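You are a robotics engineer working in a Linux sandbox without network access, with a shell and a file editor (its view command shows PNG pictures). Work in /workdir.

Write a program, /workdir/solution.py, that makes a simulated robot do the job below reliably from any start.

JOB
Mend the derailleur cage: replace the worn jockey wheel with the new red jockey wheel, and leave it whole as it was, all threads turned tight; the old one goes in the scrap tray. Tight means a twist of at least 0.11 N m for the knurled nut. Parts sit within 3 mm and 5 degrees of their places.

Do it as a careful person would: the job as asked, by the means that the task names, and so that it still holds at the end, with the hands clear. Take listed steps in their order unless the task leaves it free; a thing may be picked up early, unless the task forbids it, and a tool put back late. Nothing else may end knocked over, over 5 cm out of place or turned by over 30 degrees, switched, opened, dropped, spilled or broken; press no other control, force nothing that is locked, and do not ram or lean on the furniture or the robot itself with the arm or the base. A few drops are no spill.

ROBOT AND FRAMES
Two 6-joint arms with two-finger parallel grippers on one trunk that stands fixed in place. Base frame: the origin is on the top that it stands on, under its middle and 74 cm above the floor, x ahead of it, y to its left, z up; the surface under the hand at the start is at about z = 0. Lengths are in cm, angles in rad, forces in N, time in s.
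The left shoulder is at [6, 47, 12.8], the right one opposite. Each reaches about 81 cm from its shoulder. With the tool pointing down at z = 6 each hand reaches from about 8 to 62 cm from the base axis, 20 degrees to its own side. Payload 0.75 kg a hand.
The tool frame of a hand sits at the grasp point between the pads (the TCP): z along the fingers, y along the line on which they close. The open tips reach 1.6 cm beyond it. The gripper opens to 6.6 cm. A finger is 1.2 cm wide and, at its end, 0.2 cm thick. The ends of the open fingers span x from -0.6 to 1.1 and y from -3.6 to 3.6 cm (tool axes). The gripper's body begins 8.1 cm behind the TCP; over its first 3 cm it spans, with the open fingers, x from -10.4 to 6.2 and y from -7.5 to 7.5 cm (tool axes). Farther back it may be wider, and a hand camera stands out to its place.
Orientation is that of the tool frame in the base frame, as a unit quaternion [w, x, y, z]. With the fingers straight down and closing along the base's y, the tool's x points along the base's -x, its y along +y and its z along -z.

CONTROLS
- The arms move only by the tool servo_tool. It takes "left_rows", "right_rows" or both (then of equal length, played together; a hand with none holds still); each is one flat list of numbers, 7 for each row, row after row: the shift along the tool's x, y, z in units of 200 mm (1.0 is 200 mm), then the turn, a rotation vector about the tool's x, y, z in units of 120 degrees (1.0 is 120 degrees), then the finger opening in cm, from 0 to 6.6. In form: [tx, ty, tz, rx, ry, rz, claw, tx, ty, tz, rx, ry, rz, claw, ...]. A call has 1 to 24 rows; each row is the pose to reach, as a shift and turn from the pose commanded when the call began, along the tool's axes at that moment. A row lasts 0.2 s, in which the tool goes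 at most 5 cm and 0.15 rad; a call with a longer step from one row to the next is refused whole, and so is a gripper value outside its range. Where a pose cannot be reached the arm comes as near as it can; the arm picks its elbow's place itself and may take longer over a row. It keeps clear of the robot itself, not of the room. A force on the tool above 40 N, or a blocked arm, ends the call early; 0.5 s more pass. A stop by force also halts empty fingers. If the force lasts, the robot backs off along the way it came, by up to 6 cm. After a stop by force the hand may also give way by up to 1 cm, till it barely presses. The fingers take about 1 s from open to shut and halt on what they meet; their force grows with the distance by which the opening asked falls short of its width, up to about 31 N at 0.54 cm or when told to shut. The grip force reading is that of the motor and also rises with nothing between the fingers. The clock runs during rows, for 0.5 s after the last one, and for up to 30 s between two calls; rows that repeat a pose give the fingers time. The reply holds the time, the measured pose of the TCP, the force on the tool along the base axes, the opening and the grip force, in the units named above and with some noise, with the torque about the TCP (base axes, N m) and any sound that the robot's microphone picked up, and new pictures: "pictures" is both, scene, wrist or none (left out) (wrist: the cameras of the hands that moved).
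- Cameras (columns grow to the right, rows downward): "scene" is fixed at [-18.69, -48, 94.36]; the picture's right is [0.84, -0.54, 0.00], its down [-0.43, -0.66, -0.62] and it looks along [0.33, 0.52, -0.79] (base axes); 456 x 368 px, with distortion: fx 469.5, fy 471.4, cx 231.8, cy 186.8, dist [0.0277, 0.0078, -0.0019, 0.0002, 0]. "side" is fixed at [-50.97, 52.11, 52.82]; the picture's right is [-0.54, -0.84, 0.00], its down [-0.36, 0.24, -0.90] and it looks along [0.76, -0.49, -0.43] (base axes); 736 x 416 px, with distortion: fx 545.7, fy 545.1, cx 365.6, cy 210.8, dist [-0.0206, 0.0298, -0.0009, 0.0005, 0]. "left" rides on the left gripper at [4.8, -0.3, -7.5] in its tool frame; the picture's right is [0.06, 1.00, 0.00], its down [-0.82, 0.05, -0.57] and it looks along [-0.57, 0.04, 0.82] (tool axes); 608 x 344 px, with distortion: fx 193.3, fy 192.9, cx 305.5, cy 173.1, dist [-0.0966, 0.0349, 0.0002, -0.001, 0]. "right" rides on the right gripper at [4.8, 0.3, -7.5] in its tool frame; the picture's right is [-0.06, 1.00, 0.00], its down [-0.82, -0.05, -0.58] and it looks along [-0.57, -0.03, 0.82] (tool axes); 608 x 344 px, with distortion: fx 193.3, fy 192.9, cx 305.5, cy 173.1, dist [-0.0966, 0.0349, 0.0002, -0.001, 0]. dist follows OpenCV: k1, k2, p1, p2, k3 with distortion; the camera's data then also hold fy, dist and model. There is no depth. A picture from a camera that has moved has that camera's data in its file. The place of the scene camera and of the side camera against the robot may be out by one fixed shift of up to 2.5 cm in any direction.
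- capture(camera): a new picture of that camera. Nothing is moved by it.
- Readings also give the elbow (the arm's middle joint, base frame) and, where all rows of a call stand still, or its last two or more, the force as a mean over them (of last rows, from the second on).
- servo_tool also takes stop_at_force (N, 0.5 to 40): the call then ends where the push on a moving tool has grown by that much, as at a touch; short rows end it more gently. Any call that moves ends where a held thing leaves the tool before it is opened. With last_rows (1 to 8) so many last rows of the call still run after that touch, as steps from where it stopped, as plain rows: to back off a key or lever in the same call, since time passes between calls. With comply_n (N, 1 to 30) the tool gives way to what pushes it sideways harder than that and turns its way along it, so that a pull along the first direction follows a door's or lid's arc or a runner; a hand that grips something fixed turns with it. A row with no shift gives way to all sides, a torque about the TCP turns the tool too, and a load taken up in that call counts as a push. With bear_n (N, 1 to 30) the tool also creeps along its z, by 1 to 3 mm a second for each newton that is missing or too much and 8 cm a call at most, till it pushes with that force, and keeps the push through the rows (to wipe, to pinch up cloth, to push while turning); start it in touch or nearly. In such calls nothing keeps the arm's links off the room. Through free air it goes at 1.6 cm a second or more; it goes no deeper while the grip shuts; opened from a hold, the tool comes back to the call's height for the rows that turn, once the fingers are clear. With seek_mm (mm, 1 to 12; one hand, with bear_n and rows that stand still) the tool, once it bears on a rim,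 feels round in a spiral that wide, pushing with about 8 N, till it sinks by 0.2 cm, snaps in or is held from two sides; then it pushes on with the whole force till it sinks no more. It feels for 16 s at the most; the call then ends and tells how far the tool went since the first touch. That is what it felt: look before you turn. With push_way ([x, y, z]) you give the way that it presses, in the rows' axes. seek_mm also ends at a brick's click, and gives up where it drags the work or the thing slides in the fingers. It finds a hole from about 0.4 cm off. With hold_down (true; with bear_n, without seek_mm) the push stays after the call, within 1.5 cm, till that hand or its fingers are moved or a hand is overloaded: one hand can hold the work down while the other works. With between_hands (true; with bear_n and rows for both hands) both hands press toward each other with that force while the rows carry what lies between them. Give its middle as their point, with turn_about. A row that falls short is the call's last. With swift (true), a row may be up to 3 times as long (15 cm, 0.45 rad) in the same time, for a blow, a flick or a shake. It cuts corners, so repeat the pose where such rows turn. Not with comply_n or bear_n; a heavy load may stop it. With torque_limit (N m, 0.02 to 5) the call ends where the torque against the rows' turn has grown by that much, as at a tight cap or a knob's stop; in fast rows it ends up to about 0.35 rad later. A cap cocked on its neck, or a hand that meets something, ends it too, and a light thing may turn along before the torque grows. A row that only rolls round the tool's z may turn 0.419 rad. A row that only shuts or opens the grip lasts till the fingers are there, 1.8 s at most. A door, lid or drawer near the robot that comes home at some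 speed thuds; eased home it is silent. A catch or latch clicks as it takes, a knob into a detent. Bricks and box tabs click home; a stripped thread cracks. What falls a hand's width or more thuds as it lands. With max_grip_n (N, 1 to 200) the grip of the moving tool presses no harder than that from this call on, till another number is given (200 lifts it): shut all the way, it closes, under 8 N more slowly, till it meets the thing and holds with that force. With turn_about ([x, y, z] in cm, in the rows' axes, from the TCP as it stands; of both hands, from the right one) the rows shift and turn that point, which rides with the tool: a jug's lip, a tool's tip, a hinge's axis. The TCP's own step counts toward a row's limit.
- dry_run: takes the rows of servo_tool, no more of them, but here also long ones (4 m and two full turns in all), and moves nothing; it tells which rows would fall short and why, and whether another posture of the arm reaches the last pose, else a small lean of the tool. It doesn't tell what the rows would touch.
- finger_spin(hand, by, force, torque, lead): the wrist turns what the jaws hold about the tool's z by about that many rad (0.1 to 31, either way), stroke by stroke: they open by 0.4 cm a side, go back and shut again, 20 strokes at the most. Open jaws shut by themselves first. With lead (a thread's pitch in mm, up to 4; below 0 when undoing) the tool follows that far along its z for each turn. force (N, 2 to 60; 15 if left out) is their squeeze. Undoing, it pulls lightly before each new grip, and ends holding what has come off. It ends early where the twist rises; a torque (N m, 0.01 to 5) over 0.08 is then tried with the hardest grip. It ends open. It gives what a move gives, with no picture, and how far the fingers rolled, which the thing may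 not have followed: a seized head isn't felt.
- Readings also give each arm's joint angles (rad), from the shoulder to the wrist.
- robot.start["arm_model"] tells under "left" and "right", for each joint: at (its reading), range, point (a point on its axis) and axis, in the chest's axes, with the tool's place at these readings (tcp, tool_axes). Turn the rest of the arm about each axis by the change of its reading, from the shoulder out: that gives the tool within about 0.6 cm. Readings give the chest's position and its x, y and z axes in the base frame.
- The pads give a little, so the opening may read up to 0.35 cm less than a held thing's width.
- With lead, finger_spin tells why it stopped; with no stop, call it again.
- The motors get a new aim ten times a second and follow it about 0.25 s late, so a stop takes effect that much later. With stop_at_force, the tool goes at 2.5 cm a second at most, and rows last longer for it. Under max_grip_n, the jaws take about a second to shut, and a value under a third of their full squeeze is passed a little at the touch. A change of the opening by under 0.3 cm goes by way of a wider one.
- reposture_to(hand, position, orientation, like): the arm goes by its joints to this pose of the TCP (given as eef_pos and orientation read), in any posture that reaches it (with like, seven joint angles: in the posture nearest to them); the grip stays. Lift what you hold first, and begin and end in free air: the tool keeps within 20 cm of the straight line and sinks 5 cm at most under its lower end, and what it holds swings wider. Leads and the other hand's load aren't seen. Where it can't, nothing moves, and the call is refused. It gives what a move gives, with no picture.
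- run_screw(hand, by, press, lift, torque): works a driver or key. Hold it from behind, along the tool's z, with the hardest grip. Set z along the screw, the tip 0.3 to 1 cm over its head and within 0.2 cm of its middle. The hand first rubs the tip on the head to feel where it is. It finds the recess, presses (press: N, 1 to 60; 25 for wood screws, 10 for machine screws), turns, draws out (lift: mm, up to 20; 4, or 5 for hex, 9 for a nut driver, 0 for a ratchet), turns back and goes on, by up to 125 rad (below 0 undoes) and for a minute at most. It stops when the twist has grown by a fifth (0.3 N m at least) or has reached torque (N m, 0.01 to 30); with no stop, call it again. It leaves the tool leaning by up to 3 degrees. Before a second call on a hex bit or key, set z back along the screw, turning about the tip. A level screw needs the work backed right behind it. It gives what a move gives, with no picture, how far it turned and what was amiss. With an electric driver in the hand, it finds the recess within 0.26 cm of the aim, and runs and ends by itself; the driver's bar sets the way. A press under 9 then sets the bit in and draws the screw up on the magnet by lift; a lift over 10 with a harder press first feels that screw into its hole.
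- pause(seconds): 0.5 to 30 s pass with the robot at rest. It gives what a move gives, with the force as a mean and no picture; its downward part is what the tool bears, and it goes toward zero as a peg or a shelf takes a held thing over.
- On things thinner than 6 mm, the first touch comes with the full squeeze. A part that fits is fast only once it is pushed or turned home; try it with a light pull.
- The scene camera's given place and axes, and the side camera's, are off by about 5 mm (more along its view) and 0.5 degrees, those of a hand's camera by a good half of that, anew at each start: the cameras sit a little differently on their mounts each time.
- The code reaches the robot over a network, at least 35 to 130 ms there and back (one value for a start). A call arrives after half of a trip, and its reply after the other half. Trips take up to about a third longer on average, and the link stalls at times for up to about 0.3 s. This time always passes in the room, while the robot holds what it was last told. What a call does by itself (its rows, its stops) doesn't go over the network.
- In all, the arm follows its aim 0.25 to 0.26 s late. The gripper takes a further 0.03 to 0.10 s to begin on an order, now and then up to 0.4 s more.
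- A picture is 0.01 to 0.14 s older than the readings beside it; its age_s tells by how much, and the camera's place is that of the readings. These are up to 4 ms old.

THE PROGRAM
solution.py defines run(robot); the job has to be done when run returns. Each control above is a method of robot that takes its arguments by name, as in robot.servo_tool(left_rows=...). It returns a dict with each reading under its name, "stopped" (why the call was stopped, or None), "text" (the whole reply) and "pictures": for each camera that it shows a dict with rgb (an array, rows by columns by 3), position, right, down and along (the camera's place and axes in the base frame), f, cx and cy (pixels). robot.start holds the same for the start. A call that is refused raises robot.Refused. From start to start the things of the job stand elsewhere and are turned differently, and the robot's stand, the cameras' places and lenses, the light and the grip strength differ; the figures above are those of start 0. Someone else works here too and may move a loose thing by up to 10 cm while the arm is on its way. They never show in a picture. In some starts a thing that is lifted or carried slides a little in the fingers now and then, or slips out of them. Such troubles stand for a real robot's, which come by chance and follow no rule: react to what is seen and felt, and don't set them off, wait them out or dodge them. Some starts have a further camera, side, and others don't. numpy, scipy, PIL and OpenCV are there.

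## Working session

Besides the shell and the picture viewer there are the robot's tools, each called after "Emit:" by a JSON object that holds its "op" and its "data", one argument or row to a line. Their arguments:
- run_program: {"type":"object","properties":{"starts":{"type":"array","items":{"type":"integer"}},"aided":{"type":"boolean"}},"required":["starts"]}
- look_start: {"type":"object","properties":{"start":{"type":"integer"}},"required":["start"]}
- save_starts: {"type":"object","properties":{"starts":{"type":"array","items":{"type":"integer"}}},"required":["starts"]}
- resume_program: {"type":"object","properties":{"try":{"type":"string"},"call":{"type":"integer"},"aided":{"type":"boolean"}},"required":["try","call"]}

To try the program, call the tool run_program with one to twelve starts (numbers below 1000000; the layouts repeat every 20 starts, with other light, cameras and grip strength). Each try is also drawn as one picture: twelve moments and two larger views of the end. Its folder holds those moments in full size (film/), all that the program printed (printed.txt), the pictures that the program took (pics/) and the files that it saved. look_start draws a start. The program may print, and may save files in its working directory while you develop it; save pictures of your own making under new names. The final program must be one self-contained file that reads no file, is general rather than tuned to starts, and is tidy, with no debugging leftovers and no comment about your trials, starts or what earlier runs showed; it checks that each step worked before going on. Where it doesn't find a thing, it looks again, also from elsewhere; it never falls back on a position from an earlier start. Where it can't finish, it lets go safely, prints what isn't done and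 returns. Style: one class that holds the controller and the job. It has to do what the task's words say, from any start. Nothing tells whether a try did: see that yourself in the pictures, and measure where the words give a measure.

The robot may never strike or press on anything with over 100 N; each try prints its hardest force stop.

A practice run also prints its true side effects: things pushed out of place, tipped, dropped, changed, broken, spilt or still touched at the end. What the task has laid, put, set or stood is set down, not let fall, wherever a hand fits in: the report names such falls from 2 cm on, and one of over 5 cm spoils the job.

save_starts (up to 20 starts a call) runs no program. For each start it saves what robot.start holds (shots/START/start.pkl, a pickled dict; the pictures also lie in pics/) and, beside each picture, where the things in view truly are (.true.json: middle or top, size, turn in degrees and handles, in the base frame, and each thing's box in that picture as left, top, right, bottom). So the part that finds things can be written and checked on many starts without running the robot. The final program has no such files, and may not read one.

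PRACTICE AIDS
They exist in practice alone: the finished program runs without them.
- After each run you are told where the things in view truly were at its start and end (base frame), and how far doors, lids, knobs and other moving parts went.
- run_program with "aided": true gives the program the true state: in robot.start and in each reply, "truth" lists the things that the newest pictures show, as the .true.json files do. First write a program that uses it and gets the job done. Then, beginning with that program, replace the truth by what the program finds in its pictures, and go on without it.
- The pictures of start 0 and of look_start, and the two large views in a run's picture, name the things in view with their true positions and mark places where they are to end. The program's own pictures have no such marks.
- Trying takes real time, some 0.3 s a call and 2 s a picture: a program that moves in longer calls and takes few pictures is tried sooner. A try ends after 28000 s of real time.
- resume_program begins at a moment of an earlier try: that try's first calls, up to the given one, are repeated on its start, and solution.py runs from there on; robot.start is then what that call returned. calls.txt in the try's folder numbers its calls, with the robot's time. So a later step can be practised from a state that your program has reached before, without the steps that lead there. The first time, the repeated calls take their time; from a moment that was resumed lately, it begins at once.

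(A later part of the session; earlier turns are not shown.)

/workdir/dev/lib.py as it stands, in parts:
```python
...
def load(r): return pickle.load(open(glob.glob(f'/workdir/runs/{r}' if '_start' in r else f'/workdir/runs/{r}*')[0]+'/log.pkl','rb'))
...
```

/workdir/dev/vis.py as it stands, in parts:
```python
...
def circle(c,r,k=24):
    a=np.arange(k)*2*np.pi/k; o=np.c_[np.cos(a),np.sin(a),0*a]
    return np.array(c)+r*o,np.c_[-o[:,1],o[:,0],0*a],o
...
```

```bash
cd /workdir && python3 - <<'E'
import json,glob,numpy as np,cv2
ims=[]
for s in range(20):
    T={}
    for f in glob.glob(f'/workdir/shots/{s}/pics/*.true.json'):
        d=json.load(open(f)); d=d if isinstance(d,list) else d.get('things',d)
        for t in d:
            if 'centre' in t or 'middle' in t: T[(t['name'],tuple(t.get('centre',t.get('middle'))))]=t
    im=np.full((200,300,3),255,'u1'); P=lambda p:(int(150-p[1]*2.3),int(180-p[0]*2.3))
    for (n,c),t in T.items():
        a=np.radians(t.get('yaw',t.get('turn',0))); R=np.array([[np.cos(a),-np.sin(a)],[np.sin(a),np.cos(a)]])
        q=np.array([[1,1],[1,-1],[-1,-1],[-1,1]])*np.array(t['size'][:2])/2@R.T+c[:2]
        cv2.polylines(im,[np.array([P(p) for p in q])],True,(0,0,0))
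    for p in ((0,0),(6,47),(6,-47)): cv2.circle(im,P(p),8,(0,0,255))
    for x in range(0,70,10):
        for y in range(-60,70,10): cv2.circle(im,P((x,y)),1,(255,150,0))
    cv2.putText(im,str(s),(3,14),0,.5,(0,0,0)); cv2.rectangle(im,(0,0),(299,199),(180,180,180)); ims.append(im)
cv2.imwrite('/workdir/v/a.png',np.vstack([np.hstack(ims[i:i+4]) for i in range(0,20,4)]))
E
```

```text
(no output)
```

View /workdir/v/a.png

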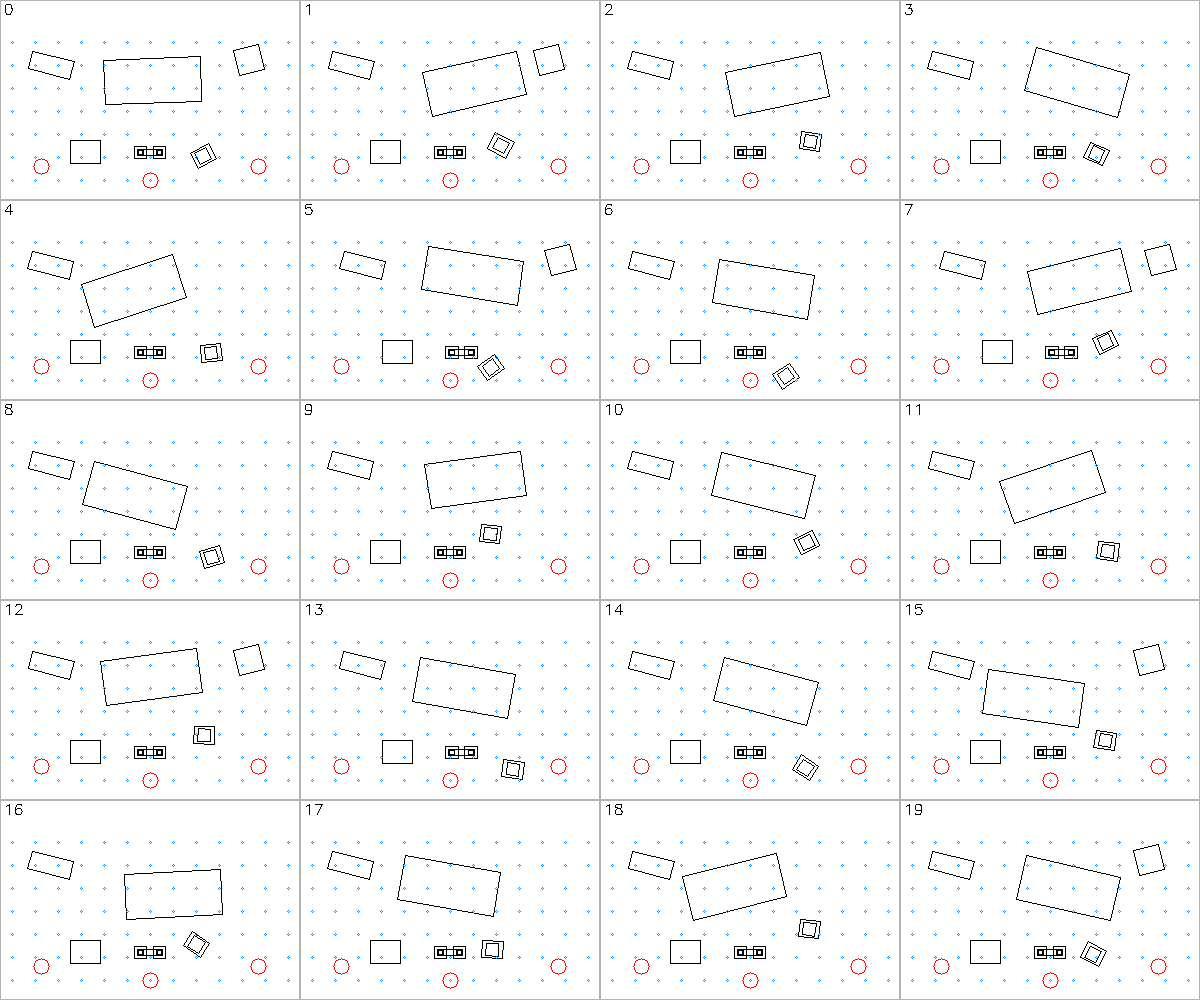

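View /workdir/start0/pics/000_scene.png

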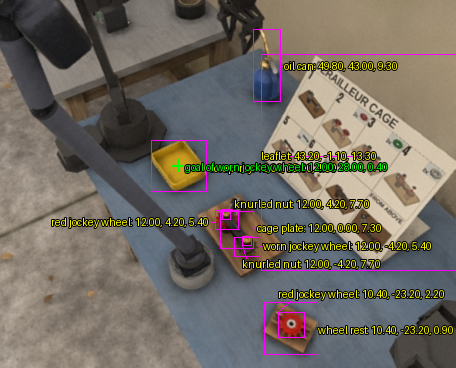

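```bash
cd /workdir && wc -l src/*.py && cat mk.sh && cat src/10_geo.py src/25_parts.py
```

```text
  137 src/10_geo.py
  204 src/20_vis.py
  107 src/25_parts.py
  184 src/30_ctl.py
  534 src/40_job.py
   55 src/90_dev.py
 1221 total
#!/bin/bash
# mk.sh [experiment]  -> dev build
cd /workdir; cat src/[1-8]*.py src/90_dev.py ${1:+dev/$1.py} > solution.py; python3 -m py_compile solution.py
python3 dev/names.py
"""Mend a derailleur cage: swap its worn jockey wheel for the new red one.

Lengths are in cm and poses are 4 x 4 matrices. Unless said otherwise they are
given in the jig frame: its origin is on the table under the middle of the cage,
y runs along the cage and z points up.
"""
from types import SimpleNamespace as Record

import cv2
import numpy as np
from scipy.spatial.transform import Rotation

UP = np.array([0.0, 0.0, 1.0])
JOINTS = [0, 1, 3, 4, 5, 6]
FRICTION = np.array([4.3, 10., 6.5, 0.7, 0.5, 4.5]) * 1e-3  # rad by which a joint trails its aim
SAG = np.array([0, 20 / 45, 9 / 30, 0, 0, 0]) * 1e-3        # rad for each cm of overhang
TIP = 1.63                                                  # finger tips beyond the TCP
OPEN = 6.6
CLEAR = 11.5                                                # TCP height that carries a part over the cage

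# Edges of one finger in the tool frame, with y counted from its pad: start, end, free side.
FINGER_EDGES = [
    ([0.80, 0.0, 1.60], [-0.12, 0.0, 1.60], [0, -1, 0]),
    ([-0.15, 0.003, 1.60], [-2.30, 0.599, -4.36], [0, -1, 0]),
    ([0.84, 0.308, 1.49], [1.65, 1.913, -2.36], [0, 1, 0]),
    ([-1.72, 2.502, -4.85], [-1.22, 2.311, -3.68], [0, -1, 0]),
    ([2.505, 1.53, -4.375], [2.555, 2.66, -4.33], [0, 0, 1]),
]

# The gripper's body is a cross as seen from above: points along its bars, in the tool frame.
BODY = [[x, 0, 0] for x in (-10.4, -8, -5, -2, 3, 6.2)] + [[x, y, 0] for x in (-1, 1) for y in (-7.5, -4, 4, 7.5)]

BOARD_X, BOARD_Y, BOARD_TOP, BOARD_BEVEL = (-4.0, 8.5), (-8.0, 11.5), 1.5, 0.15
SCREW_INSET, SCREW_RADIUS, SCREW_TOP = 1.2, 0.38, 1.53
STUDS = np.array([[0, -4.2, 0], [0, 4.2, 0]])
STUD_TOP, PITCH = 7.75, 0.1
SNUG, TIGHT = 0.08, 0.16  # N m; tight has a margin over the 0.11 asked for
REST_TOP = 1.8
LOOKOUTS = [(4, 20), (4, 5), (8, 30), (14, 10), (-2, 26), (4, -8)]  # places to search from, y towards the arm
TRAY_HALF, TRAY_FLOOR, TRAY_TOP = np.array([5.0, 6.5]), 0.4, 3.0


# ---------------------------------------------------------------- geometry

def turn(vector):
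    return Rotation.from_rotvec(vector).as_matrix()


def rotvec(matrix):
    return Rotation.from_matrix(matrix).as_rotvec()


def norm(vector):
    return np.linalg.norm(vector, axis=-1)


def pose(place=(0, 0, 0), axes=np.eye(3)):
    result = np.eye(4)
    result[:3, :3] = Rotation.from_matrix(axes).as_matrix()
    result[:3, 3] = place
    return result


def upright(place, yaw=0.0):
    return pose(place, turn(UP * yaw))


def hanging(place, yaw=0.0):
    """A tool pose with the fingers down; at yaw 0 they close along y."""
    return upright(place, yaw) @ np.diag([-1.0, 1, -1, 1])


def inv(matrix):
    return np.linalg.inv(matrix)


def carry(frame, points):
    return np.asarray(points, float) @ frame[:3, :3].T + frame[:3, 3]


def gap(start, end):
    """Shift and turn that lead from one pose to another."""
    return np.r_[end[:3, 3] - start[:3, 3], rotvec(end[:3, :3] @ start[:3, :3].T)]


def nudged(frame, step):
    step = np.r_[step, np.zeros(6 - len(step))]
    return pose(frame[:3, 3] + step[:3], turn(step[3:]) @ frame[:3, :3])


def yaw_of(frame):
    return np.arctan2(-frame[0, 1], frame[1, 1])


def wrapped(angle, period=2 * np.pi):
    return (angle + period / 2) % period - period / 2


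def beyond_board(points):
    """How far points lie outside the jig's board, seen from above; below zero over it."""
    bounds = np.array([BOARD_X, BOARD_Y])
    return (abs(points[..., :2] - bounds.mean(1)) - np.ptp(bounds, axis=1) / 2).max(-1)


def crossing(lines):
    """The point nearest to some lines, each given by two of its points."""
    across = [np.eye(3) - np.outer(b - a, b - a) / norm(b - a) ** 2 for a, b in lines]
    return np.linalg.solve(sum(across), sum(matrix @ a for matrix, (a, _) in zip(across, lines)))


def forward(chain, angles):
    """Tool pose and Jacobian of an arm, in the base frame."""
    frame, axes, points = np.eye(4), [], []
    for axis, point, angle in zip(chain.axes, chain.points, angles - chain.angles):
        axes.append(frame[:3, :3] @ axis)
        points.append(carry(frame, point))
        hinge = np.eye(4)
        hinge[:3, :3] = cv2.Rodrigues(axis * angle)[0]
        hinge[:3, 3] = point - hinge[:3, :3] @ point
        frame = frame @ hinge
    tool = frame @ chain.tool
    return tool, np.c_[np.cross(axes, tool[:3, 3] - points), axes].T


def inverse(chain, goal, angles):
    """Joint angles near the given ones that bring the tool to the goal."""
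    for _ in range(40):
        tool, jacobian = forward(chain, angles)
        step = np.linalg.solve(jacobian.T @ jacobian + 1e-5 * np.eye(6), jacobian.T @ gap(tool, goal))
        angles = angles + step / max(1.0, norm(step) / 0.4)
        if norm(step) < 1e-3:
            break
    return angles


def sag(chain, angles):
    return SAG * forward(chain, angles)[1][2]


# ---------------------------------------------------------------- parts

def brass(colour):
    return np.clip((yellowness(colour) - 0.11) / 0.08, 0, 1.5)


def green(colour):
    return np.clip((colour[..., 1] - colour[..., ::2].max(-1)) / (colour.sum(-1) + 30) / 0.07, 0, 1.5)


def red(colour):
    return np.clip((redness(colour) - 0.15) / 0.15, 0, 1.5)


def brown(colour):
    return np.clip(warmth(colour) / 0.08, 0, 1.5)


def pale(colour):
    return np.log(colour.min(-1) + 15) / 0.25


def dark(colour):
    return -np.log(colour.max(-1) + 15) / 0.25


def feature(edge, tone, wall=0.0, margin=0.2):
    """An edge of a part's top face: the tone falls across it; wide margins mark a ragged edge."""
    return Record(edge=edge, tone=tone, wall=wall, margin=margin)


def plate_features():
    end = ring(STUDS[1], 1.45, 24)[:, 1:7]
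    quarter = np.hstack([straight([0.97, 0, 0], [0.97, 1.9, 0], [1, 0, 0], 4),
                         straight([0.97, 1.9, 0], [1.42, 3.9, 0], [1, 0, 0], 5), end])
    rim = np.hstack([quarter * [x, y, 1] for x in (-1, 1) for y in (-1, 1)])
    return [feature(rim, dark, 0.4)]


def make_part(name, stud):
    """A part on its stud: seat is the height of its foot there, bite that of the finger tips above its foot."""
    origin = np.zeros(3)
    seat, height, width, bite, features = {
        "nut": (7.12, 1.08, 1.9, 0.3, [feature(ring(origin, 0.92), brass, 1.08)]),
        "cage plate": (6.7, 0.42, 0.62, 0.6, plate_features()),
        "dust cover": (6.23, 0.45, 2.1, 0.15, [feature(ring(origin, 1.05), pale, 0.2),
                                               feature(ring(origin, -0.5, 12), pale)]),
        "bearing seal": (5.83, 0.4, 2.7, 0.09, [feature(ring(origin, 1.35), green, 0.4),
                                                feature(ring(origin, -0.48, 12), green, 0.2)]),
        "worn wheel": (5.02, 0.8, 5.45, 0.1, [feature(ring(origin, 2.3), dark, margin=0.8),
                                              feature(ring(origin, -0.92), brown)]),
        "new wheel": (5.02, 0.8, 5.45, 0.1, [feature(ring(origin, 2.3), red, margin=0.8),
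                                             feature(ring(origin, -0.92), red)]),
    }[name]
    return Record(name=name, seat=seat, height=height, width=width, bite=bite, features=features,
                  round=name != "cage plate", stud=stud, mounted=True, frame=pose(stud + seat * UP), yaw=0.0)


def spot_part(view, part, centre, reach):
    """Likely poses of the part's foot on the level of centre, best first."""
    cell = max(0.07, reach / 160)
    points, colours, seen = plan_view(view, centre + part.height * UP, reach + 6.5, cell)
    border, size = int(6.4 / cell), len(points)
    tones = [np.where(seen, item.tone(colours), np.nan).astype(np.float32) for item in part.features]

    def shifted(image, offset):
        column, row = border + np.round(offset[:2] / cell).astype(int)
        return image[row:row + size - 2 * border, column:column + size - 2 * border]

    def match(yaw):
        total, count = 0, 0
        for item, tone in zip(part.features, tones):
            for point, _, outward in zip(*item.edge @ turn(UP * yaw).T):
                fall = shifted(tone, point - item.margin * outward) - shifted(tone, point + item.margin * outward)
                total, count = total + np.nan_to_num(np.clip(fall, -0.5, 1), nan=0.3), count + 1
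        return cv2.GaussianBlur(total / count, (0, 0), 0.07 / cell)

    yaws = np.zeros(1) if part.round else np.arange(-np.pi / 2, np.pi / 2, np.pi / 48)
    matches = np.array([match(yaw) for yaw in yaws])
    best, places, found = matches.max(0), shifted(points, np.zeros(2)) - part.height * UP, []
    while best.max() > 0.5 and len(found) < 5:
        peak = np.unravel_index(best.argmax(), best.shape)
        found.append(Record(frame=upright(places[peak], yaws[matches.argmax(0)[peak]]), match=best[peak]))
        best[norm(places - places[peak]) < 2] = 0
    return found


def fit_part(view, part, frame, doubt=(0.3, 0.3, 1e-3, 1e-4, 1e-4, 0.1), reaches=(5, 3, 2)):
    outline = [(silhouette(item.edge, item.wall, frame @ pose(part.height * UP), view),
                lambda inside, outside, tone=item.tone: 0.15 * (tone(inside) - tone(outside)))
               for item in part.features if item.margin < 0.5]
    return fit_outline(view, outline, frame, np.r_[doubt[:5], 1e-4 if part.round else doubt[5]], reaches)


def spot_tray(view, centre):
    """The pose of the tray's floor, with y along its length, and whether all of the tray is seen."""
    points, colours, seen = plan_view(view, np.r_[centre[:2], TRAY_TOP], 25, 0.25)
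    yellow = cv2.morphologyEx(((brass(colours) > 0.7) & seen).astype(np.float32), cv2.MORPH_OPEN, np.ones((2, 2)))
    densest = np.unravel_index(cv2.GaussianBlur(yellow, (0, 0), 20).argmax(), yellow.shape)
    patch = points[(yellow > 0) & (norm(points - points[densest]) < 11)][:, :2]
    if len(patch) < 400:
        return None, False
    middle, (width, length), degrees = cv2.minAreaRect(patch.astype(np.float32))
    return (upright([*middle, TRAY_FLOOR], np.radians(degrees + 90 * (width > length))),
            np.all(abs(np.sort([width, length]) - 2 * TRAY_HALF) < 1.4))
```

```bash
cd /workdir && cat src/30_ctl.py
```

```text
class CageMender:
    """Drives both arms through the repair."""

    def __init__(self, robot):
        self.robot = robot
        self.reply = robot.start
        self.right, self.left = self.make_arm("right"), self.make_arm("left")
        self.parts, self.tray = [], None

    # ------------------------------------------------------------ arms

    def make_arm(self, name):
        model = self.reply["arm_model"][name]
        chest = pose(self.reply["chest position"], np.array(self.reply["chest axes"]).T)
        axes = np.array(model["axis"])[JOINTS] @ chest[:3, :3].T
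        chain = Record(angles=np.array(model["at"])[JOINTS], points=carry(chest, model["point"])[JOINTS],
                       axes=axes / norm(axes)[:, None], tool=chest @ pose(model["tcp"], np.array(model["tool_axes"]).T))
        arm = Record(name=name, side=np.sign(chain.points[0, 1]), chain=chain, base=np.eye(4), offsets=np.zeros(6),
                     lag=np.zeros(6), claw=OPEN, sightings=[], load=None, hold=None)
        picture = self.robot.capture(camera=name)["pictures"][name]
        black = picture["rgb"][-30:, np.r_[30:100, -100:-30]].mean((0, 1))
        arm.gains = black.mean() / black
        arm.mount = inv(self.read_tool(arm)) @ camera_pose(picture)
        arm.finger_fits = [Record(frame=arm.mount, information=np.diag(np.repeat([0.4, 0.007], 3) ** -2.0))]
        return arm

    def read(self, arm, key):
        return np.array(self.reply[f"{arm.name}_{key}"], float)

    def read_tool(self, arm):
        axes = Rotation.from_quat(np.roll(self.read(arm, "orientation"), -1)).as_matrix()
        return pose(self.read(arm, "eef_pos"), axes)

    def angles(self, arm):
        return inverse(arm.chain, self.read_tool(arm), self.read(arm, "joint angles")[JOINTS])

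    def tool(self, arm):
        """Where the tool truly is, as far as the calibration knows."""
        return arm.base @ forward(arm.chain, self.angles(arm) + arm.offsets)[0]

    def move(self, arm, goal, claw=None, stride=3.0, rest=1, touching=False, **options):
        """Go straight to the goal, leading each joint by its sag and friction. False if stopped."""
        arm.claw = arm.claw if claw is None else claw
        chain, start, angles = arm.chain, self.tool(arm), self.angles(arm)
        spin = np.r_[0, 0, 0, UP] * (wrapped(yaw_of(goal) - yaw_of(start) - angles[5]) + angles[5])
        way = gap(start, nudged(goal, -spin))
        count = int(max(norm(way[:3]) / stride, (norm(way[3:]) + norm(spin)) / 0.12)) + 1
        aims = [angles + sag(chain, angles) + arm.lag]
        for k in range(1, count + 1):
            stage = nudged(nudged(start, way * k / count), spin * k / count)
            ahead = inverse(chain, inv(arm.base) @ stage, angles + arm.offsets) - arm.offsets
            arm.lag = np.clip(arm.lag + 4 * (ahead - angles), -FRICTION, FRICTION)
            angles = ahead
            aims.append(angles + sag(chain, angles) + arm.lag)
        aims += aims[-1:] * rest
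        for first in range(0, len(aims) - 1, 24):
            origin, *rows = [forward(chain, aim)[0] for aim in aims[first:first + 25]]
            if not self.servo(arm, [gap(np.eye(4), inv(origin) @ row) for row in rows], **options):
                return False
        arm.lag = np.clip(arm.lag + angles - self.angles(arm), *np.outer([-1, 1], FRICTION + 0.06 * touching))
        return True

    def servo(self, arm, steps, **options):
        rows = [float(value) for step in steps for value in (*step[:3] / 20, *step[3:] / np.radians(120), arm.claw)]
        self.reply = self.robot.servo_tool(**{f"{arm.name}_rows": rows}, **options)
        if self.reply["stopped"]:
            arm.lag = np.zeros(6)
        if arm.load and self.read(arm, "gripper_width") < arm.load.width - 0.45:
            part, arm.load = arm.load, None
            part.frame, part.mounted = self.tool(arm) @ arm.hold, False
            part.frame[2, 3] = 0
            raise RuntimeError(f"the {part.name} slipped out of the fingers")
        return not self.reply["stopped"]

    def settle(self, arm, goal, within=0.05, tries=12):
        """Correct the tool's place until it rests on the goal; the last tries may end a little farther off."""
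        for count in range(tries + 4):
            miss = gap(self.tool(arm), goal)
            if max(norm(miss[:2]), abs(miss[2]), 3 * norm(miss[3:])) < within + 0.015 * max(count + 4 - tries, 0):
                return
            if norm(self.read(arm, "contact_force")) > 11 or not self.move(arm, goal):
                return

    def roll(self, arm, angle, rise=0.0, pace=0.4, **options):
        """Turn the tool about its own axis, anticlockwise as seen from above."""
        shares = np.linspace(0, 1, int(abs(angle) / pace) + 2)[1:, None]
        arm.lag[5] = -np.sign(angle) * FRICTION[5]
        return self.servo(arm, shares * [0, 0, -rise, 0, 0, -angle], **options)

    def roll_to(self, arm, yaw):
        self.roll(arm, yaw - np.pi / 2 - wrapped(yaw_of(self.tool(arm)) - np.pi / 2))

    def fingers(self, arm, claw, **options):
        arm.claw = claw
        self.servo(arm, np.zeros((2, 6)), **options)
        return float(self.read(arm, "gripper_width"))

    # ------------------------------------------------------------ calibration

    def look(self, arm):
        picture = self.robot.capture(camera=arm.name)["pictures"][arm.name]
        view = make_view(picture, self.tool(arm) @ arm.mount, arm.gains)
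        mask_fingers(view, self.tool(arm), float(self.read(arm, "gripper_width")))
        return view

    def sight_fingers(self, arm, view):
        """Learn how the camera sits on the hand from the outline of the empty fingers."""
        own = Record(**{**vars(view), "camera": arm.mount, "clear": np.ones_like(view.clear)})
        outline = finger_outline(float(self.read(arm, "gripper_width")))
        fit = fit_outline(own, outline, arm.mount, np.repeat([0.4, 0.007], 3), (30, 20, 12, 8, 4, 2, 2))
        if fit.count > 60 and fit.share > 0.8:
            arm.finger_fits.append(Record(frame=arm.mount @ inv(fit.frame) @ arm.mount, information=fit.information))

    def sight_board(self, arm, view, reaches=(6, 3, 2)):
        """Fix the camera's pose by the jig's board and refine the calibration with it."""
        for stage in (reaches, (2, 2)):
            fit = fit_outline(view, board_outline(view), view.camera, np.repeat([2.0, 0.1], 3), stage)
            view.camera = view.camera @ inv(fit.frame) @ view.camera
        good = fit.count > 90 and fit.share > 0.8
        if good:
            blur = inv(fit.information + 1e-3 * np.eye(6)) + np.diag(np.repeat([0.015, 0.001], 3) ** 2)
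            arm.sightings.append(Record(angles=self.angles(arm), frame=view.camera, information=inv(blur)))
            self.calibrate(arm)
        view.camera = self.tool(arm) @ arm.mount
        return good

    def calibrate(self, arm):
        """Fit the joints' zero errors, the base's pose and the camera's mount to all sightings."""
        def lever(offset):
            matrix = np.eye(6)
            matrix[:3, 3:] = np.cross(np.eye(3), offset).T
            return matrix

        for _ in range(4):
            level = np.r_[0, 0, arm.base[2, 3], np.cross(UP, arm.base[:3, 2])]
            doubt = np.array([0.05] * 6 + [5, 5, 0.5, 0.02, 0.02, 0.3])
            terms = [(np.eye(18)[:12], -np.r_[arm.offsets, level], np.diag(doubt ** -2))]
            terms += [(np.eye(18)[12:], gap(arm.mount, fit.frame), fit.information) for fit in arm.finger_fits]
            for sighting in arm.sightings:
                tool, jacobian = forward(arm.chain, sighting.angles + arm.offsets)
                tool = arm.base @ tool
                camera = tool @ arm.mount
                slopes = np.c_[lever(camera[:3, 3] - tool[:3, 3]) @ np.kron(np.eye(2), arm.base[:3, :3]) @ jacobian,
                               lever(camera[:3, 3] - arm.base[:3, 3]), np.kron(np.eye(2), tool[:3, :3])]
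                terms.append((slopes, gap(camera, sighting.frame), sighting.information))
            step = np.linalg.solve(sum(slopes.T @ weight @ slopes for slopes, _, weight in terms),
                                   sum(slopes.T @ weight @ miss for slopes, miss, weight in terms))
            arm.offsets = arm.offsets + step[:6]
            arm.base, arm.mount = nudged(arm.base, step[6:12]), nudged(arm.mount, step[12:])
            if norm(step) < 0.1:
                break

    def find_jig(self, arm):
        """Find the jig with this hand's camera; from then on the arm works in the jig frame."""
        arm.base, arm.sightings = np.eye(4), []
        middle = (self.left.chain.points[0] + self.right.chain.points[0]) / 2 * [1, 1, 0] + [8, 0, 0]
        fixed = [make_view(picture, camera_pose(picture), 1.0)
                 for name, picture in self.robot.start["pictures"].items() if name in ("scene", "side")]
        guesses = sorted((find_board(view, middle) for view in fixed), key=lambda guess: -guess[1])
        spots = [jig[:3, 3] for jig, _ in guesses if norm(jig[:3, 3] - middle) < 15]
        for spot in spots + [middle + [0, arm.side * y, 0] for y in (0, 12, -6)]:
            self.move(arm, hanging([max(spot[0], middle[0] - 2), spot[1] + 4 * arm.side, 17]), OPEN, rest=2)
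            view = self.look(arm)
            self.sight_fingers(arm, view)
            arm.base = inv(find_board(view, spot)[0])
            view.camera = self.tool(arm) @ arm.mount
            if self.sight_board(arm, view, (25, 25, 15, 8, 4)):
                return
            arm.base = np.eye(4)
        raise RuntimeError("the derailleur's jig was not found")

    def get_bearings(self, arm):
        """Calibrate an arm by looking at the jig from several sides."""
        self.find_jig(arm)
        for x, y, z, yaw, claw in ((0, 2, 12, 0, 4.5), (0, -4, 12, 0.3, OPEN), (1, 4, 12, -0.8, 3.0), (2, 9, 12, -1.5, OPEN),
                                   (2, 3, 16, -1.5, 4.5), (0, 9, 12, -0.4, OPEN)):
            self.move(arm, hanging([x, arm.side * y, z], arm.side * yaw), claw, rest=3)
            view = self.look(arm)
            self.sight_fingers(arm, view)
            self.sight_board(arm, view, (25, 15, 8, 4))
        if len(arm.sightings) < 4 or len(arm.finger_fits) < 3:
            raise RuntimeError(f"the {arm.name} hand could not be calibrated")
```

```bash
cd /workdir && sed -n 1,330p src/40_job.py
```

```text
    # ------------------------------------------------------------ finding things

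    def travel(self, arm, goal, claw=None, within=1.5):
        """Go to the goal over the top of the cage and round the robot's trunk."""
        tool = self.tool(arm)
        if norm(gap(tool, goal)[:2]) > 1 or norm(gap(tool, goal)[3:]) > 0.1:
            start, end = (nudged(frame, UP * max(CLEAR - frame[2, 3], 0)) for frame in (tool, goal))
            if tool[2, 3] < CLEAR - 0.5:
                self.move(arm, start, stride=1.5)
            way = gap(start, end)[:3]
            shares = np.linspace(0, 1, 11)
            outward = (start[:3, 3] + shares[:, None] * way - arm.base[:3, 3]) * [1, 1, 0]
            k = norm(outward).argmin()
            if norm(outward[k]) < min(13.5, *norm(outward[[0, -1]]) - 0.8):
                self.move(arm, hanging(start[:3, 3] + shares[k] * way + outward[k] * (15 / norm(outward[k]) - 1),
                                       yaw_of(start) + shares[k] * wrapped(yaw_of(end) - yaw_of(start))))
            self.move(arm, end, claw)
        care = {"stop_at_force": 18} if goal[2, 3] < CLEAR - 2 else {}
        if not self.move(arm, goal, claw, stride=1.5, rest=2, **care) or norm(gap(self.tool(arm), goal)[:3]) > within:
            raise RuntimeError(f"the {arm.name} hand did not get there")

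    def easy_yaw(self, arm, place):
        """The yaw at which the wrist is in the middle of its range."""
        way = place - carry(arm.base, arm.chain.points[0])
        return np.arctan2(way[1], way[0])

    def free_yaw(self, arm, place, choices=None, trouble=lambda yaw: 0):
        """A yaw that is easy on the wrist and keeps the hand off the trunk and the back of the bench."""
        easy = self.easy_yaw(arm, place)
        liked = 0 if beyond_board(place) < 0 and choices is None else easy
        inward = (arm.base[:3, 3] - place)[:2]

        def awkwardness(yaw):
            body = carry(inv(arm.base) @ hanging(place, yaw), BODY)
            behind = norm(inward) < 16 and arm.side * (np.arctan2(inward[1], inward[0]) - yaw) > 0
            return (abs(yaw - liked) + max(0, 6.5 - norm(body[:, :2]).min()) ** 2 / 2 + 5 * behind
                    + max(0, body[:, 0].max() - 30) + trouble(yaw))

        return min(-arm.side * np.arange(-2, 11) * np.pi / 12 if choices is None else choices, key=awkwardness)

    def look_down(self, arm, place, yaw=None, height=CLEAR):
        """Put the camera nearly over a place and look."""
        goal = hanging([*place[:2], height], self.free_yaw(arm, place) if yaw is None else yaw)
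        self.travel(arm, goal @ pose([0.16 * (height + 7.5 - place[2]) - arm.mount[0, 3], 0, 0]),
                    None if arm.load else OPEN, within=6)
        return self.look(arm)

    def parking_place(self, arm, part):
        """A bare place near the cage with room for the part and the fingers."""
        if part.name == "nut":
            return np.array([5.8, part.stud[1] / 2 - 2, BOARD_TOP])
        cell = 0.25
        for centre in np.array([[4.0, -18, 0], [10, -8, 0], [8, -26, 0]]):
            points, colours, seen = plan_view(self.look_down(arm, centre, np.pi / 2, 18), centre, 20, cell)
            tint = warmth(cv2.blur(colours, (3, 3)))
            table = np.median(tint[seen & (tint < 0)])
            bare = (seen & (abs(tint - table) < 0.45 * abs(table)) & (beyond_board(points) > 0)).astype(np.uint8)
            if not part.round:
                bare = cv2.erode(bare, np.ones((int(7 / cell), 1)))
            room = cv2.distanceTransform(bare, cv2.DIST_L2, 5) * cell
            in_base = carry(inv(arm.base), points)
            fit = ((room > 3.4) & (norm(in_base) > 17) & (in_base[..., 0] < 25)
                   & (abs(norm((in_base - arm.chain.points[0])[..., :2]) - 36) < 14))
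            if fit.any():
                merit = 2 * np.minimum(room, 4.5) + 2 * np.minimum(norm(in_base), 22) - norm(points - STUDS[0])
                return points[fit][merit[fit].argmax()]
        raise RuntimeError("there is no room to put it down")

    def survey(self, arm, last_seen):
        """Look at the bench from above, one stretch after another: yields each place with its view."""
        places = [np.array([x, arm.side * y, 0.0]) for x, y in LOOKOUTS]
        for place in places if last_seen is None else [last_seen[:3, 3], *places]:
            yield place, self.look_down(arm, place, height=18)

    def locate(self, arm, part):
        """Find a loose part, first where it was last seen and then all round."""
        if part.frame is not None and self.examine(arm, part, part.frame):
            return
        for place, view in self.survey(arm, part.frame):
            guesses = spot_part(view, part, np.r_[place[:2], BOARD_TOP / 2], 16)
            guesses += [guess for guess in spot_part(view, part, UP * part.seat, 7) if abs(guess.frame[0, 3]) < 3]
            for guess in sorted(guesses, key=lambda guess: -guess.match)[:4]:
                if guess.match > 0.6 and self.could_lie(arm, part, guess.frame) and self.examine(arm, part, guess.frame):
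                    return
        raise RuntimeError(f"the {part.name} was not found")

    def could_lie(self, arm, part, frame):
        """False for places out of reach and for those of parts that look alike."""
        place = frame[:3, 3]
        in_base = carry(inv(arm.base), place)
        taken = [*STUDS, *(other.frame[:3, 3] for other in self.parts if other is not part and other.round)]
        return (norm((place - part.stud)[:2]) < 0.5 or not part.round or norm((taken - place)[:, :2]).min() > 1) \
            and in_base[0] < 36 and norm(in_base - arm.chain.points[0]) < 62 and -1 < place[2] < STUD_TOP + 0.6

    def examine(self, arm, part, frame):
        """Fix a part's height from two sides, and its pose with the hand ready above it."""
        def seen(view, reach):
            guesses = spot_part(view, part, frame[:3, 3], reach)
            return fit_part(view, part, guesses[0].frame).frame if guesses and guesses[0].match > 0.62 else None

        yaw, sights = self.grip_yaw(arm, part, frame), []
        aside = turn(UP * yaw)[:, 1]
        aside *= np.sign(aside @ (carry(arm.base, [18, 14 * arm.side, 0]) - frame[:3, 3]))
        for shift in (5, 0):
            view = self.look_down(arm, frame[:3, 3] + shift * aside, yaw)
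            frame = seen(view, 2.5)
            if frame is None:
                return False
            sights.append((view.camera[:3, 3], frame[:3, 3] + UP * part.height))
        place = frame[:3, 3] = crossing(sights) - UP * part.height
        out('triangulated', part.name, place)  # DEV
        if not self.could_lie(arm, part, frame):
            return False
        if norm((place - part.stud)[:2]) < 0.3 and place[2] > part.seat - 0.6:
            part.mounted = True
            part.frame = pose(part.stud + UP * (np.clip(place[2], part.seat, STUD_TOP) if part.name == "nut" else part.seat))
            return True
        for level in [BOARD_TOP] if beyond_board(place) < 0 else [TRAY_FLOOR] if self.in_tray(place) else [0, REST_TOP]:
            if abs(place[2] - level) < 0.6:
                frame[2, 3] = level
        part.yaw = self.grip_yaw(arm, part, frame, view)
        self.travel(arm, hanging(frame[:3, 3] + UP * (TIP + 3.6), part.yaw), min(part.width + 2, OPEN))
        frame = seen(self.look(arm), 1.5)
        if frame is not None:
            part.frame = frame
        return frame is not None

    def grip_yaw(self, arm, part, frame, view=None):
        """The yaw to take a part at; given a view, one where the ground beside it is bare."""
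        place = frame[:3, 3]
        if not part.round or self.in_tray(place):
            needed, middle = yaw_of(self.tray) if part.round else yaw_of(frame) + np.pi / 2, -arm.side * np.pi / 3
            return self.free_yaw(arm, place, middle + wrapped(needed + np.array([0, np.pi]) - middle))
        if view is None:
            return self.free_yaw(arm, place)
        ground = np.median(sample(view.image, project(view, ring(place, part.width / 2 + 0.7)[:1]))[0], axis=0)
        prints = [[x, side * (part.width / 2 + y), 0] for x in (-0.4, 0.3, 1.1) for y in (0.4, 0.8, 1.2) for side in (-1, 1)]

        def clutter(yaw):
            colours = sample(view.image, project(view, carry(hanging(place, yaw), [prints])))[0]
            return 8 * np.mean((abs(warmth(colours) - warmth(ground)) > 0.08) | (abs(dark(colours) - dark(ground)) > 2.5))

        return self.free_yaw(arm, place, trouble=clutter)

    def find_tray(self, arm):
        for place, view in self.survey(arm, self.tray):
            tray, whole = spot_tray(view, place)
            if tray is not None and norm((tray[:3, 3] - place)[:2]) > 1:
                tray, whole = spot_tray(self.look_down(arm, tray[:3, 3], height=20), tray[:3, 3])
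            out('tray', whole, tray is not None and (tray[:3, 3], np.degrees(yaw_of(tray))))  # DEV
            if whole:
                self.tray = tray
                return
        raise RuntimeError("the scrap tray was not found")

    def in_tray(self, place):
        return self.tray is not None and np.all(abs(carry(inv(self.tray), place)[:2]) < TRAY_HALF)

    def worn_stud(self, arm):
        """The stud whose wheel is not red."""
        for y in (0, -3, 3):
            view = self.look_down(arm, np.array([0, y, 6.0]), 0, 14)
            shares = [(red(sample(view.image, project(view, ring(stud + 5.8 * UP, 1.9)[:1]))) > 0.5).mean() for stud in STUDS]
            out('red shares', shares)  # DEV
            if np.ptp(shares) > 0.15:
                return STUDS[np.argmin(shares)]
        raise RuntimeError("the worn wheel was not told from the good one")

    # ------------------------------------------------------------ handling

    def touch_down(self, arm, goal, beyond):
        """Go down by small steps till the tool bears on something, at most so far beyond the goal."""
        self.move(arm, nudged(goal, UP * 0.3), stride=0.5, touching=True)
        for depth in np.arange(-0.1, beyond + 0.6, 0.15):
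            above = gap(goal, self.tool(arm))[2]
            if self.push(arm) > 4 and above > 0.2 - depth:
                return True
            if above < -beyond:
                break
            self.move(arm, nudged(goal, -UP * depth), stride=0.2, touching=True)
        return False

    def grip(self, arm, part, yaw):
        """Come down round a part, feel for the ground under a loose one, and shut the fingers."""
        def tips_at(height):
            return hanging(part.frame[:3, 3] + UP * (height + TIP), yaw)

        self.travel(arm, tips_at(part.bite + 1.4), min(part.width + 1.3, OPEN))
        self.settle(arm, tips_at(part.bite + 1.4), 0.15)
        if not part.mounted:
            ground = tips_at(0 if part.round else part.height)
            if self.touch_down(arm, ground, 0.3):
                out('ground', part.name, '%.2f' % gap(ground, self.tool(arm))[2])  # DEV
                part.frame[2, 3] += min(gap(ground, self.tool(arm))[2], 0.35)
        self.move(arm, tips_at(part.bite + 0.05), stride=0.5, touching=True)
        self.settle(arm, tips_at(part.bite), 0.06)
        miss = gap(self.tool(arm), tips_at(part.bite))
        if norm(miss[:2]) > 0.3 or abs(miss[2]) > 0.4 * part.height:
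            raise RuntimeError(f"the fingers did not get round the {part.name}")
        if not -0.4 < self.fingers(arm, 0) - part.width < 0.15:
            raise RuntimeError(f"the fingers did not shut on the {part.name}")
        self.take(arm, part)

    def take(self, arm, part):
        """Note that the fingers hold the part, and how."""
        tool = self.tool(arm)
        arm.load, arm.hold = part, inv(tool) @ upright(part.frame[:3, 3], yaw_of(tool) - np.pi / 2)
        arm.hold[1, 3] = 0

    def lift(self, arm, height):
        tool = self.tool(arm)
        self.move(arm, nudged(tool, UP), stride=0.3, touching=True)
        if self.push(arm) < -9 or not self.move(arm, nudged(tool, UP * height), stride=0.5):
            raise RuntimeError(f"the {arm.load.name} is stuck")
        arm.load.mounted = False

    def check_hold(self, arm):
        """See how the part lies in the fingers."""
        part, tool, view = arm.load, self.tool(arm), self.look(arm)
        frames = [tool @ arm.hold]
        frames += [nudged(frames[0], gap(frames[0], guess.frame)[:3])
                   for guess in spot_part(view, part, self.foot(arm), 0.8)[:1]]
        fit = max((fit_part(view, part, frame) for frame in frames), key=lambda fit: fit.count)
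        out('hold', part.name, gap(arm.hold, inv(tool) @ fit.frame) * [1, 1, 1, 57, 57, 57], fit.count, '%.2f %.2f' % (fit.share, fit.cover), true_hold(self, arm))  # DEV
        if fit.cover > 0.55:
            arm.hold = inv(tool) @ fit.frame
        return view

    def holding_at(self, arm, place, yaw):
        """The tool pose that brings the held part's foot level onto a place."""
        return upright(place, yaw - np.pi / 2) @ inv(arm.hold)

    def foot(self, arm):
        return (self.tool(arm) @ arm.hold)[:3, 3]

    def push(self, arm):
        return self.read(arm, "contact_force")[2]

    def let_go(self, arm):
        part, tool = arm.load, self.tool(arm)
        part.frame, arm.load = tool @ arm.hold, None
        self.move(arm, tool, touching=True)
        self.fingers(arm, min(part.width + 1.3, OPEN))
        self.move(arm, nudged(tool, UP * 3), stride=1.0)

    def set_down(self, arm, place):
        """Lower the held part till it stands on the place, and let go."""
        part = arm.load
        goal = self.holding_at(arm, place, self.grip_yaw(arm, part, pose(place)))
        self.travel(arm, nudged(goal, UP * 4))
        self.move(arm, nudged(goal, UP * 0.6), stride=0.5, stop_at_force=14)
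        self.settle(arm, nudged(goal, UP * 0.6), 0.2)
        if self.foot(arm)[2] > place[2] + 1:
            raise RuntimeError("something is in the way")
        self.touch_down(arm, goal, 0.6)
        self.let_go(arm)
        part.frame[2, 3] = place[2]

    def slide_on(self, arm, place, yaw):
        """Lower the held part over the stud onto its place, backing off and aiming anew where it catches."""
        part = arm.load
        self.travel(arm, self.holding_at(arm, np.r_[place[:2], STUD_TOP + 1], yaw))
        self.sight_board(arm, self.check_hold(arm))
        level, catches = STUD_TOP + 0.15, 0
        while catches < 24:
            aim = place + 0.045 * np.sqrt(max(catches - 2, 0)) * turn(UP * 2.4 * catches)[0]
            self.settle(arm, self.holding_at(arm, np.r_[aim[:2], level], yaw), 0.05 if level > STUD_TOP else 0.08)
            level = max(level - 0.45, place[2] - 0.1)
            self.move(arm, self.holding_at(arm, np.r_[aim[:2], level], yaw), stride=0.15, touching=True)
            reached = self.foot(arm)[2]
            out('peck', part.name, catches, self.foot(arm) - place, '%.2f' % (level - place[2]), self.read(arm, 'contact_force'))  # DEV
            if reached < place[2] + 0.12:
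                return
            if self.push(arm) > 3.5:
                level, catches = reached + 0.15, catches + 1
                self.move(arm, self.holding_at(arm, np.r_[aim[:2], level], yaw))
        raise RuntimeError(f"the {part.name} does not go over the stud")

    # ------------------------------------------------------------ steps of the job

    def grip_nut(self, arm, nut, yaw, back=0.0):
        goal = hanging(nut.frame[:3, 3] + UP * (nut.bite + TIP), yaw) @ pose([back, 0, 0])
        self.move(arm, goal, stride=0.5)
        self.settle(arm, goal, 0.06 if back else 0.09)
        if not -0.6 < self.fingers(arm, 0.7) - nut.width < 0.15:
            raise RuntimeError("the fingers did not shut on the nut")

    def wrench(self, arm, nut, way):
        """Give a nut a short, strong turn; true if it withstood the twist that counts as tight.

        Pressed into the notch between the fingers' edges, it takes more twist than between their pads.
        """
        yaw = self.easy_yaw(arm, nut.stud) - 0.1 - 0.25 * way
        self.roll_to(arm, yaw)
        self.fingers(arm, 4.5)
        self.grip_nut(arm, nut, yaw, 0.55)
        press = np.array([-0.7, -0.4 * way, -0.1, 0, 0, 0])
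        self.servo(arm, [press / 2, press])
        withstood = way < 0 and not self.roll(arm, -0.5, pace=0.1, torque_limit=TIGHT)
        if withstood or way > 0:
            self.roll(arm, -0.3 if withstood else 0.5, pace=0.15)
        self.servo(arm, [-press / 2, -press])
        self.fingers(arm, 4.5)
        self.move(arm, hanging(nut.frame[:3, 3] + UP * (nut.height + TIP), yaw), stride=0.5)
        self.fingers(arm, 3.0)
        return withstood

    def unscrew(self, arm, nut):
        """Slacken a nut and turn it back, half a turn at a time, till a light pull lifts it."""
        self.travel(arm, hanging(nut.stud + UP * CLEAR), 3.0)
        self.sight_board(arm, self.look(arm))
        for _ in range(8):
            self.grip_nut(arm, nut, 0)
            if self.roll(arm, 0.6, pace=0.1, torque_limit=SNUG):
                break
            self.fingers(arm, 3.0)
            for _ in range(2):
                self.wrench(arm, nut, 1)
        else:
            raise RuntimeError("the nut does not come loose")
        for _ in range(24):
            self.fingers(arm, 3.0)
            self.roll_to(arm, 0)
            self.grip_nut(arm, nut, 0)
            self.roll(arm, np.pi, PITCH / 2)
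            nut.frame[2, 3] = min(nut.frame[2, 3] + PITCH / 2, STUD_TOP)
            if nut.frame[2, 3] > STUD_TOP - 0.1 and self.comes_up(arm, nut):
                return
        raise RuntimeError("the nut does not come off")
```

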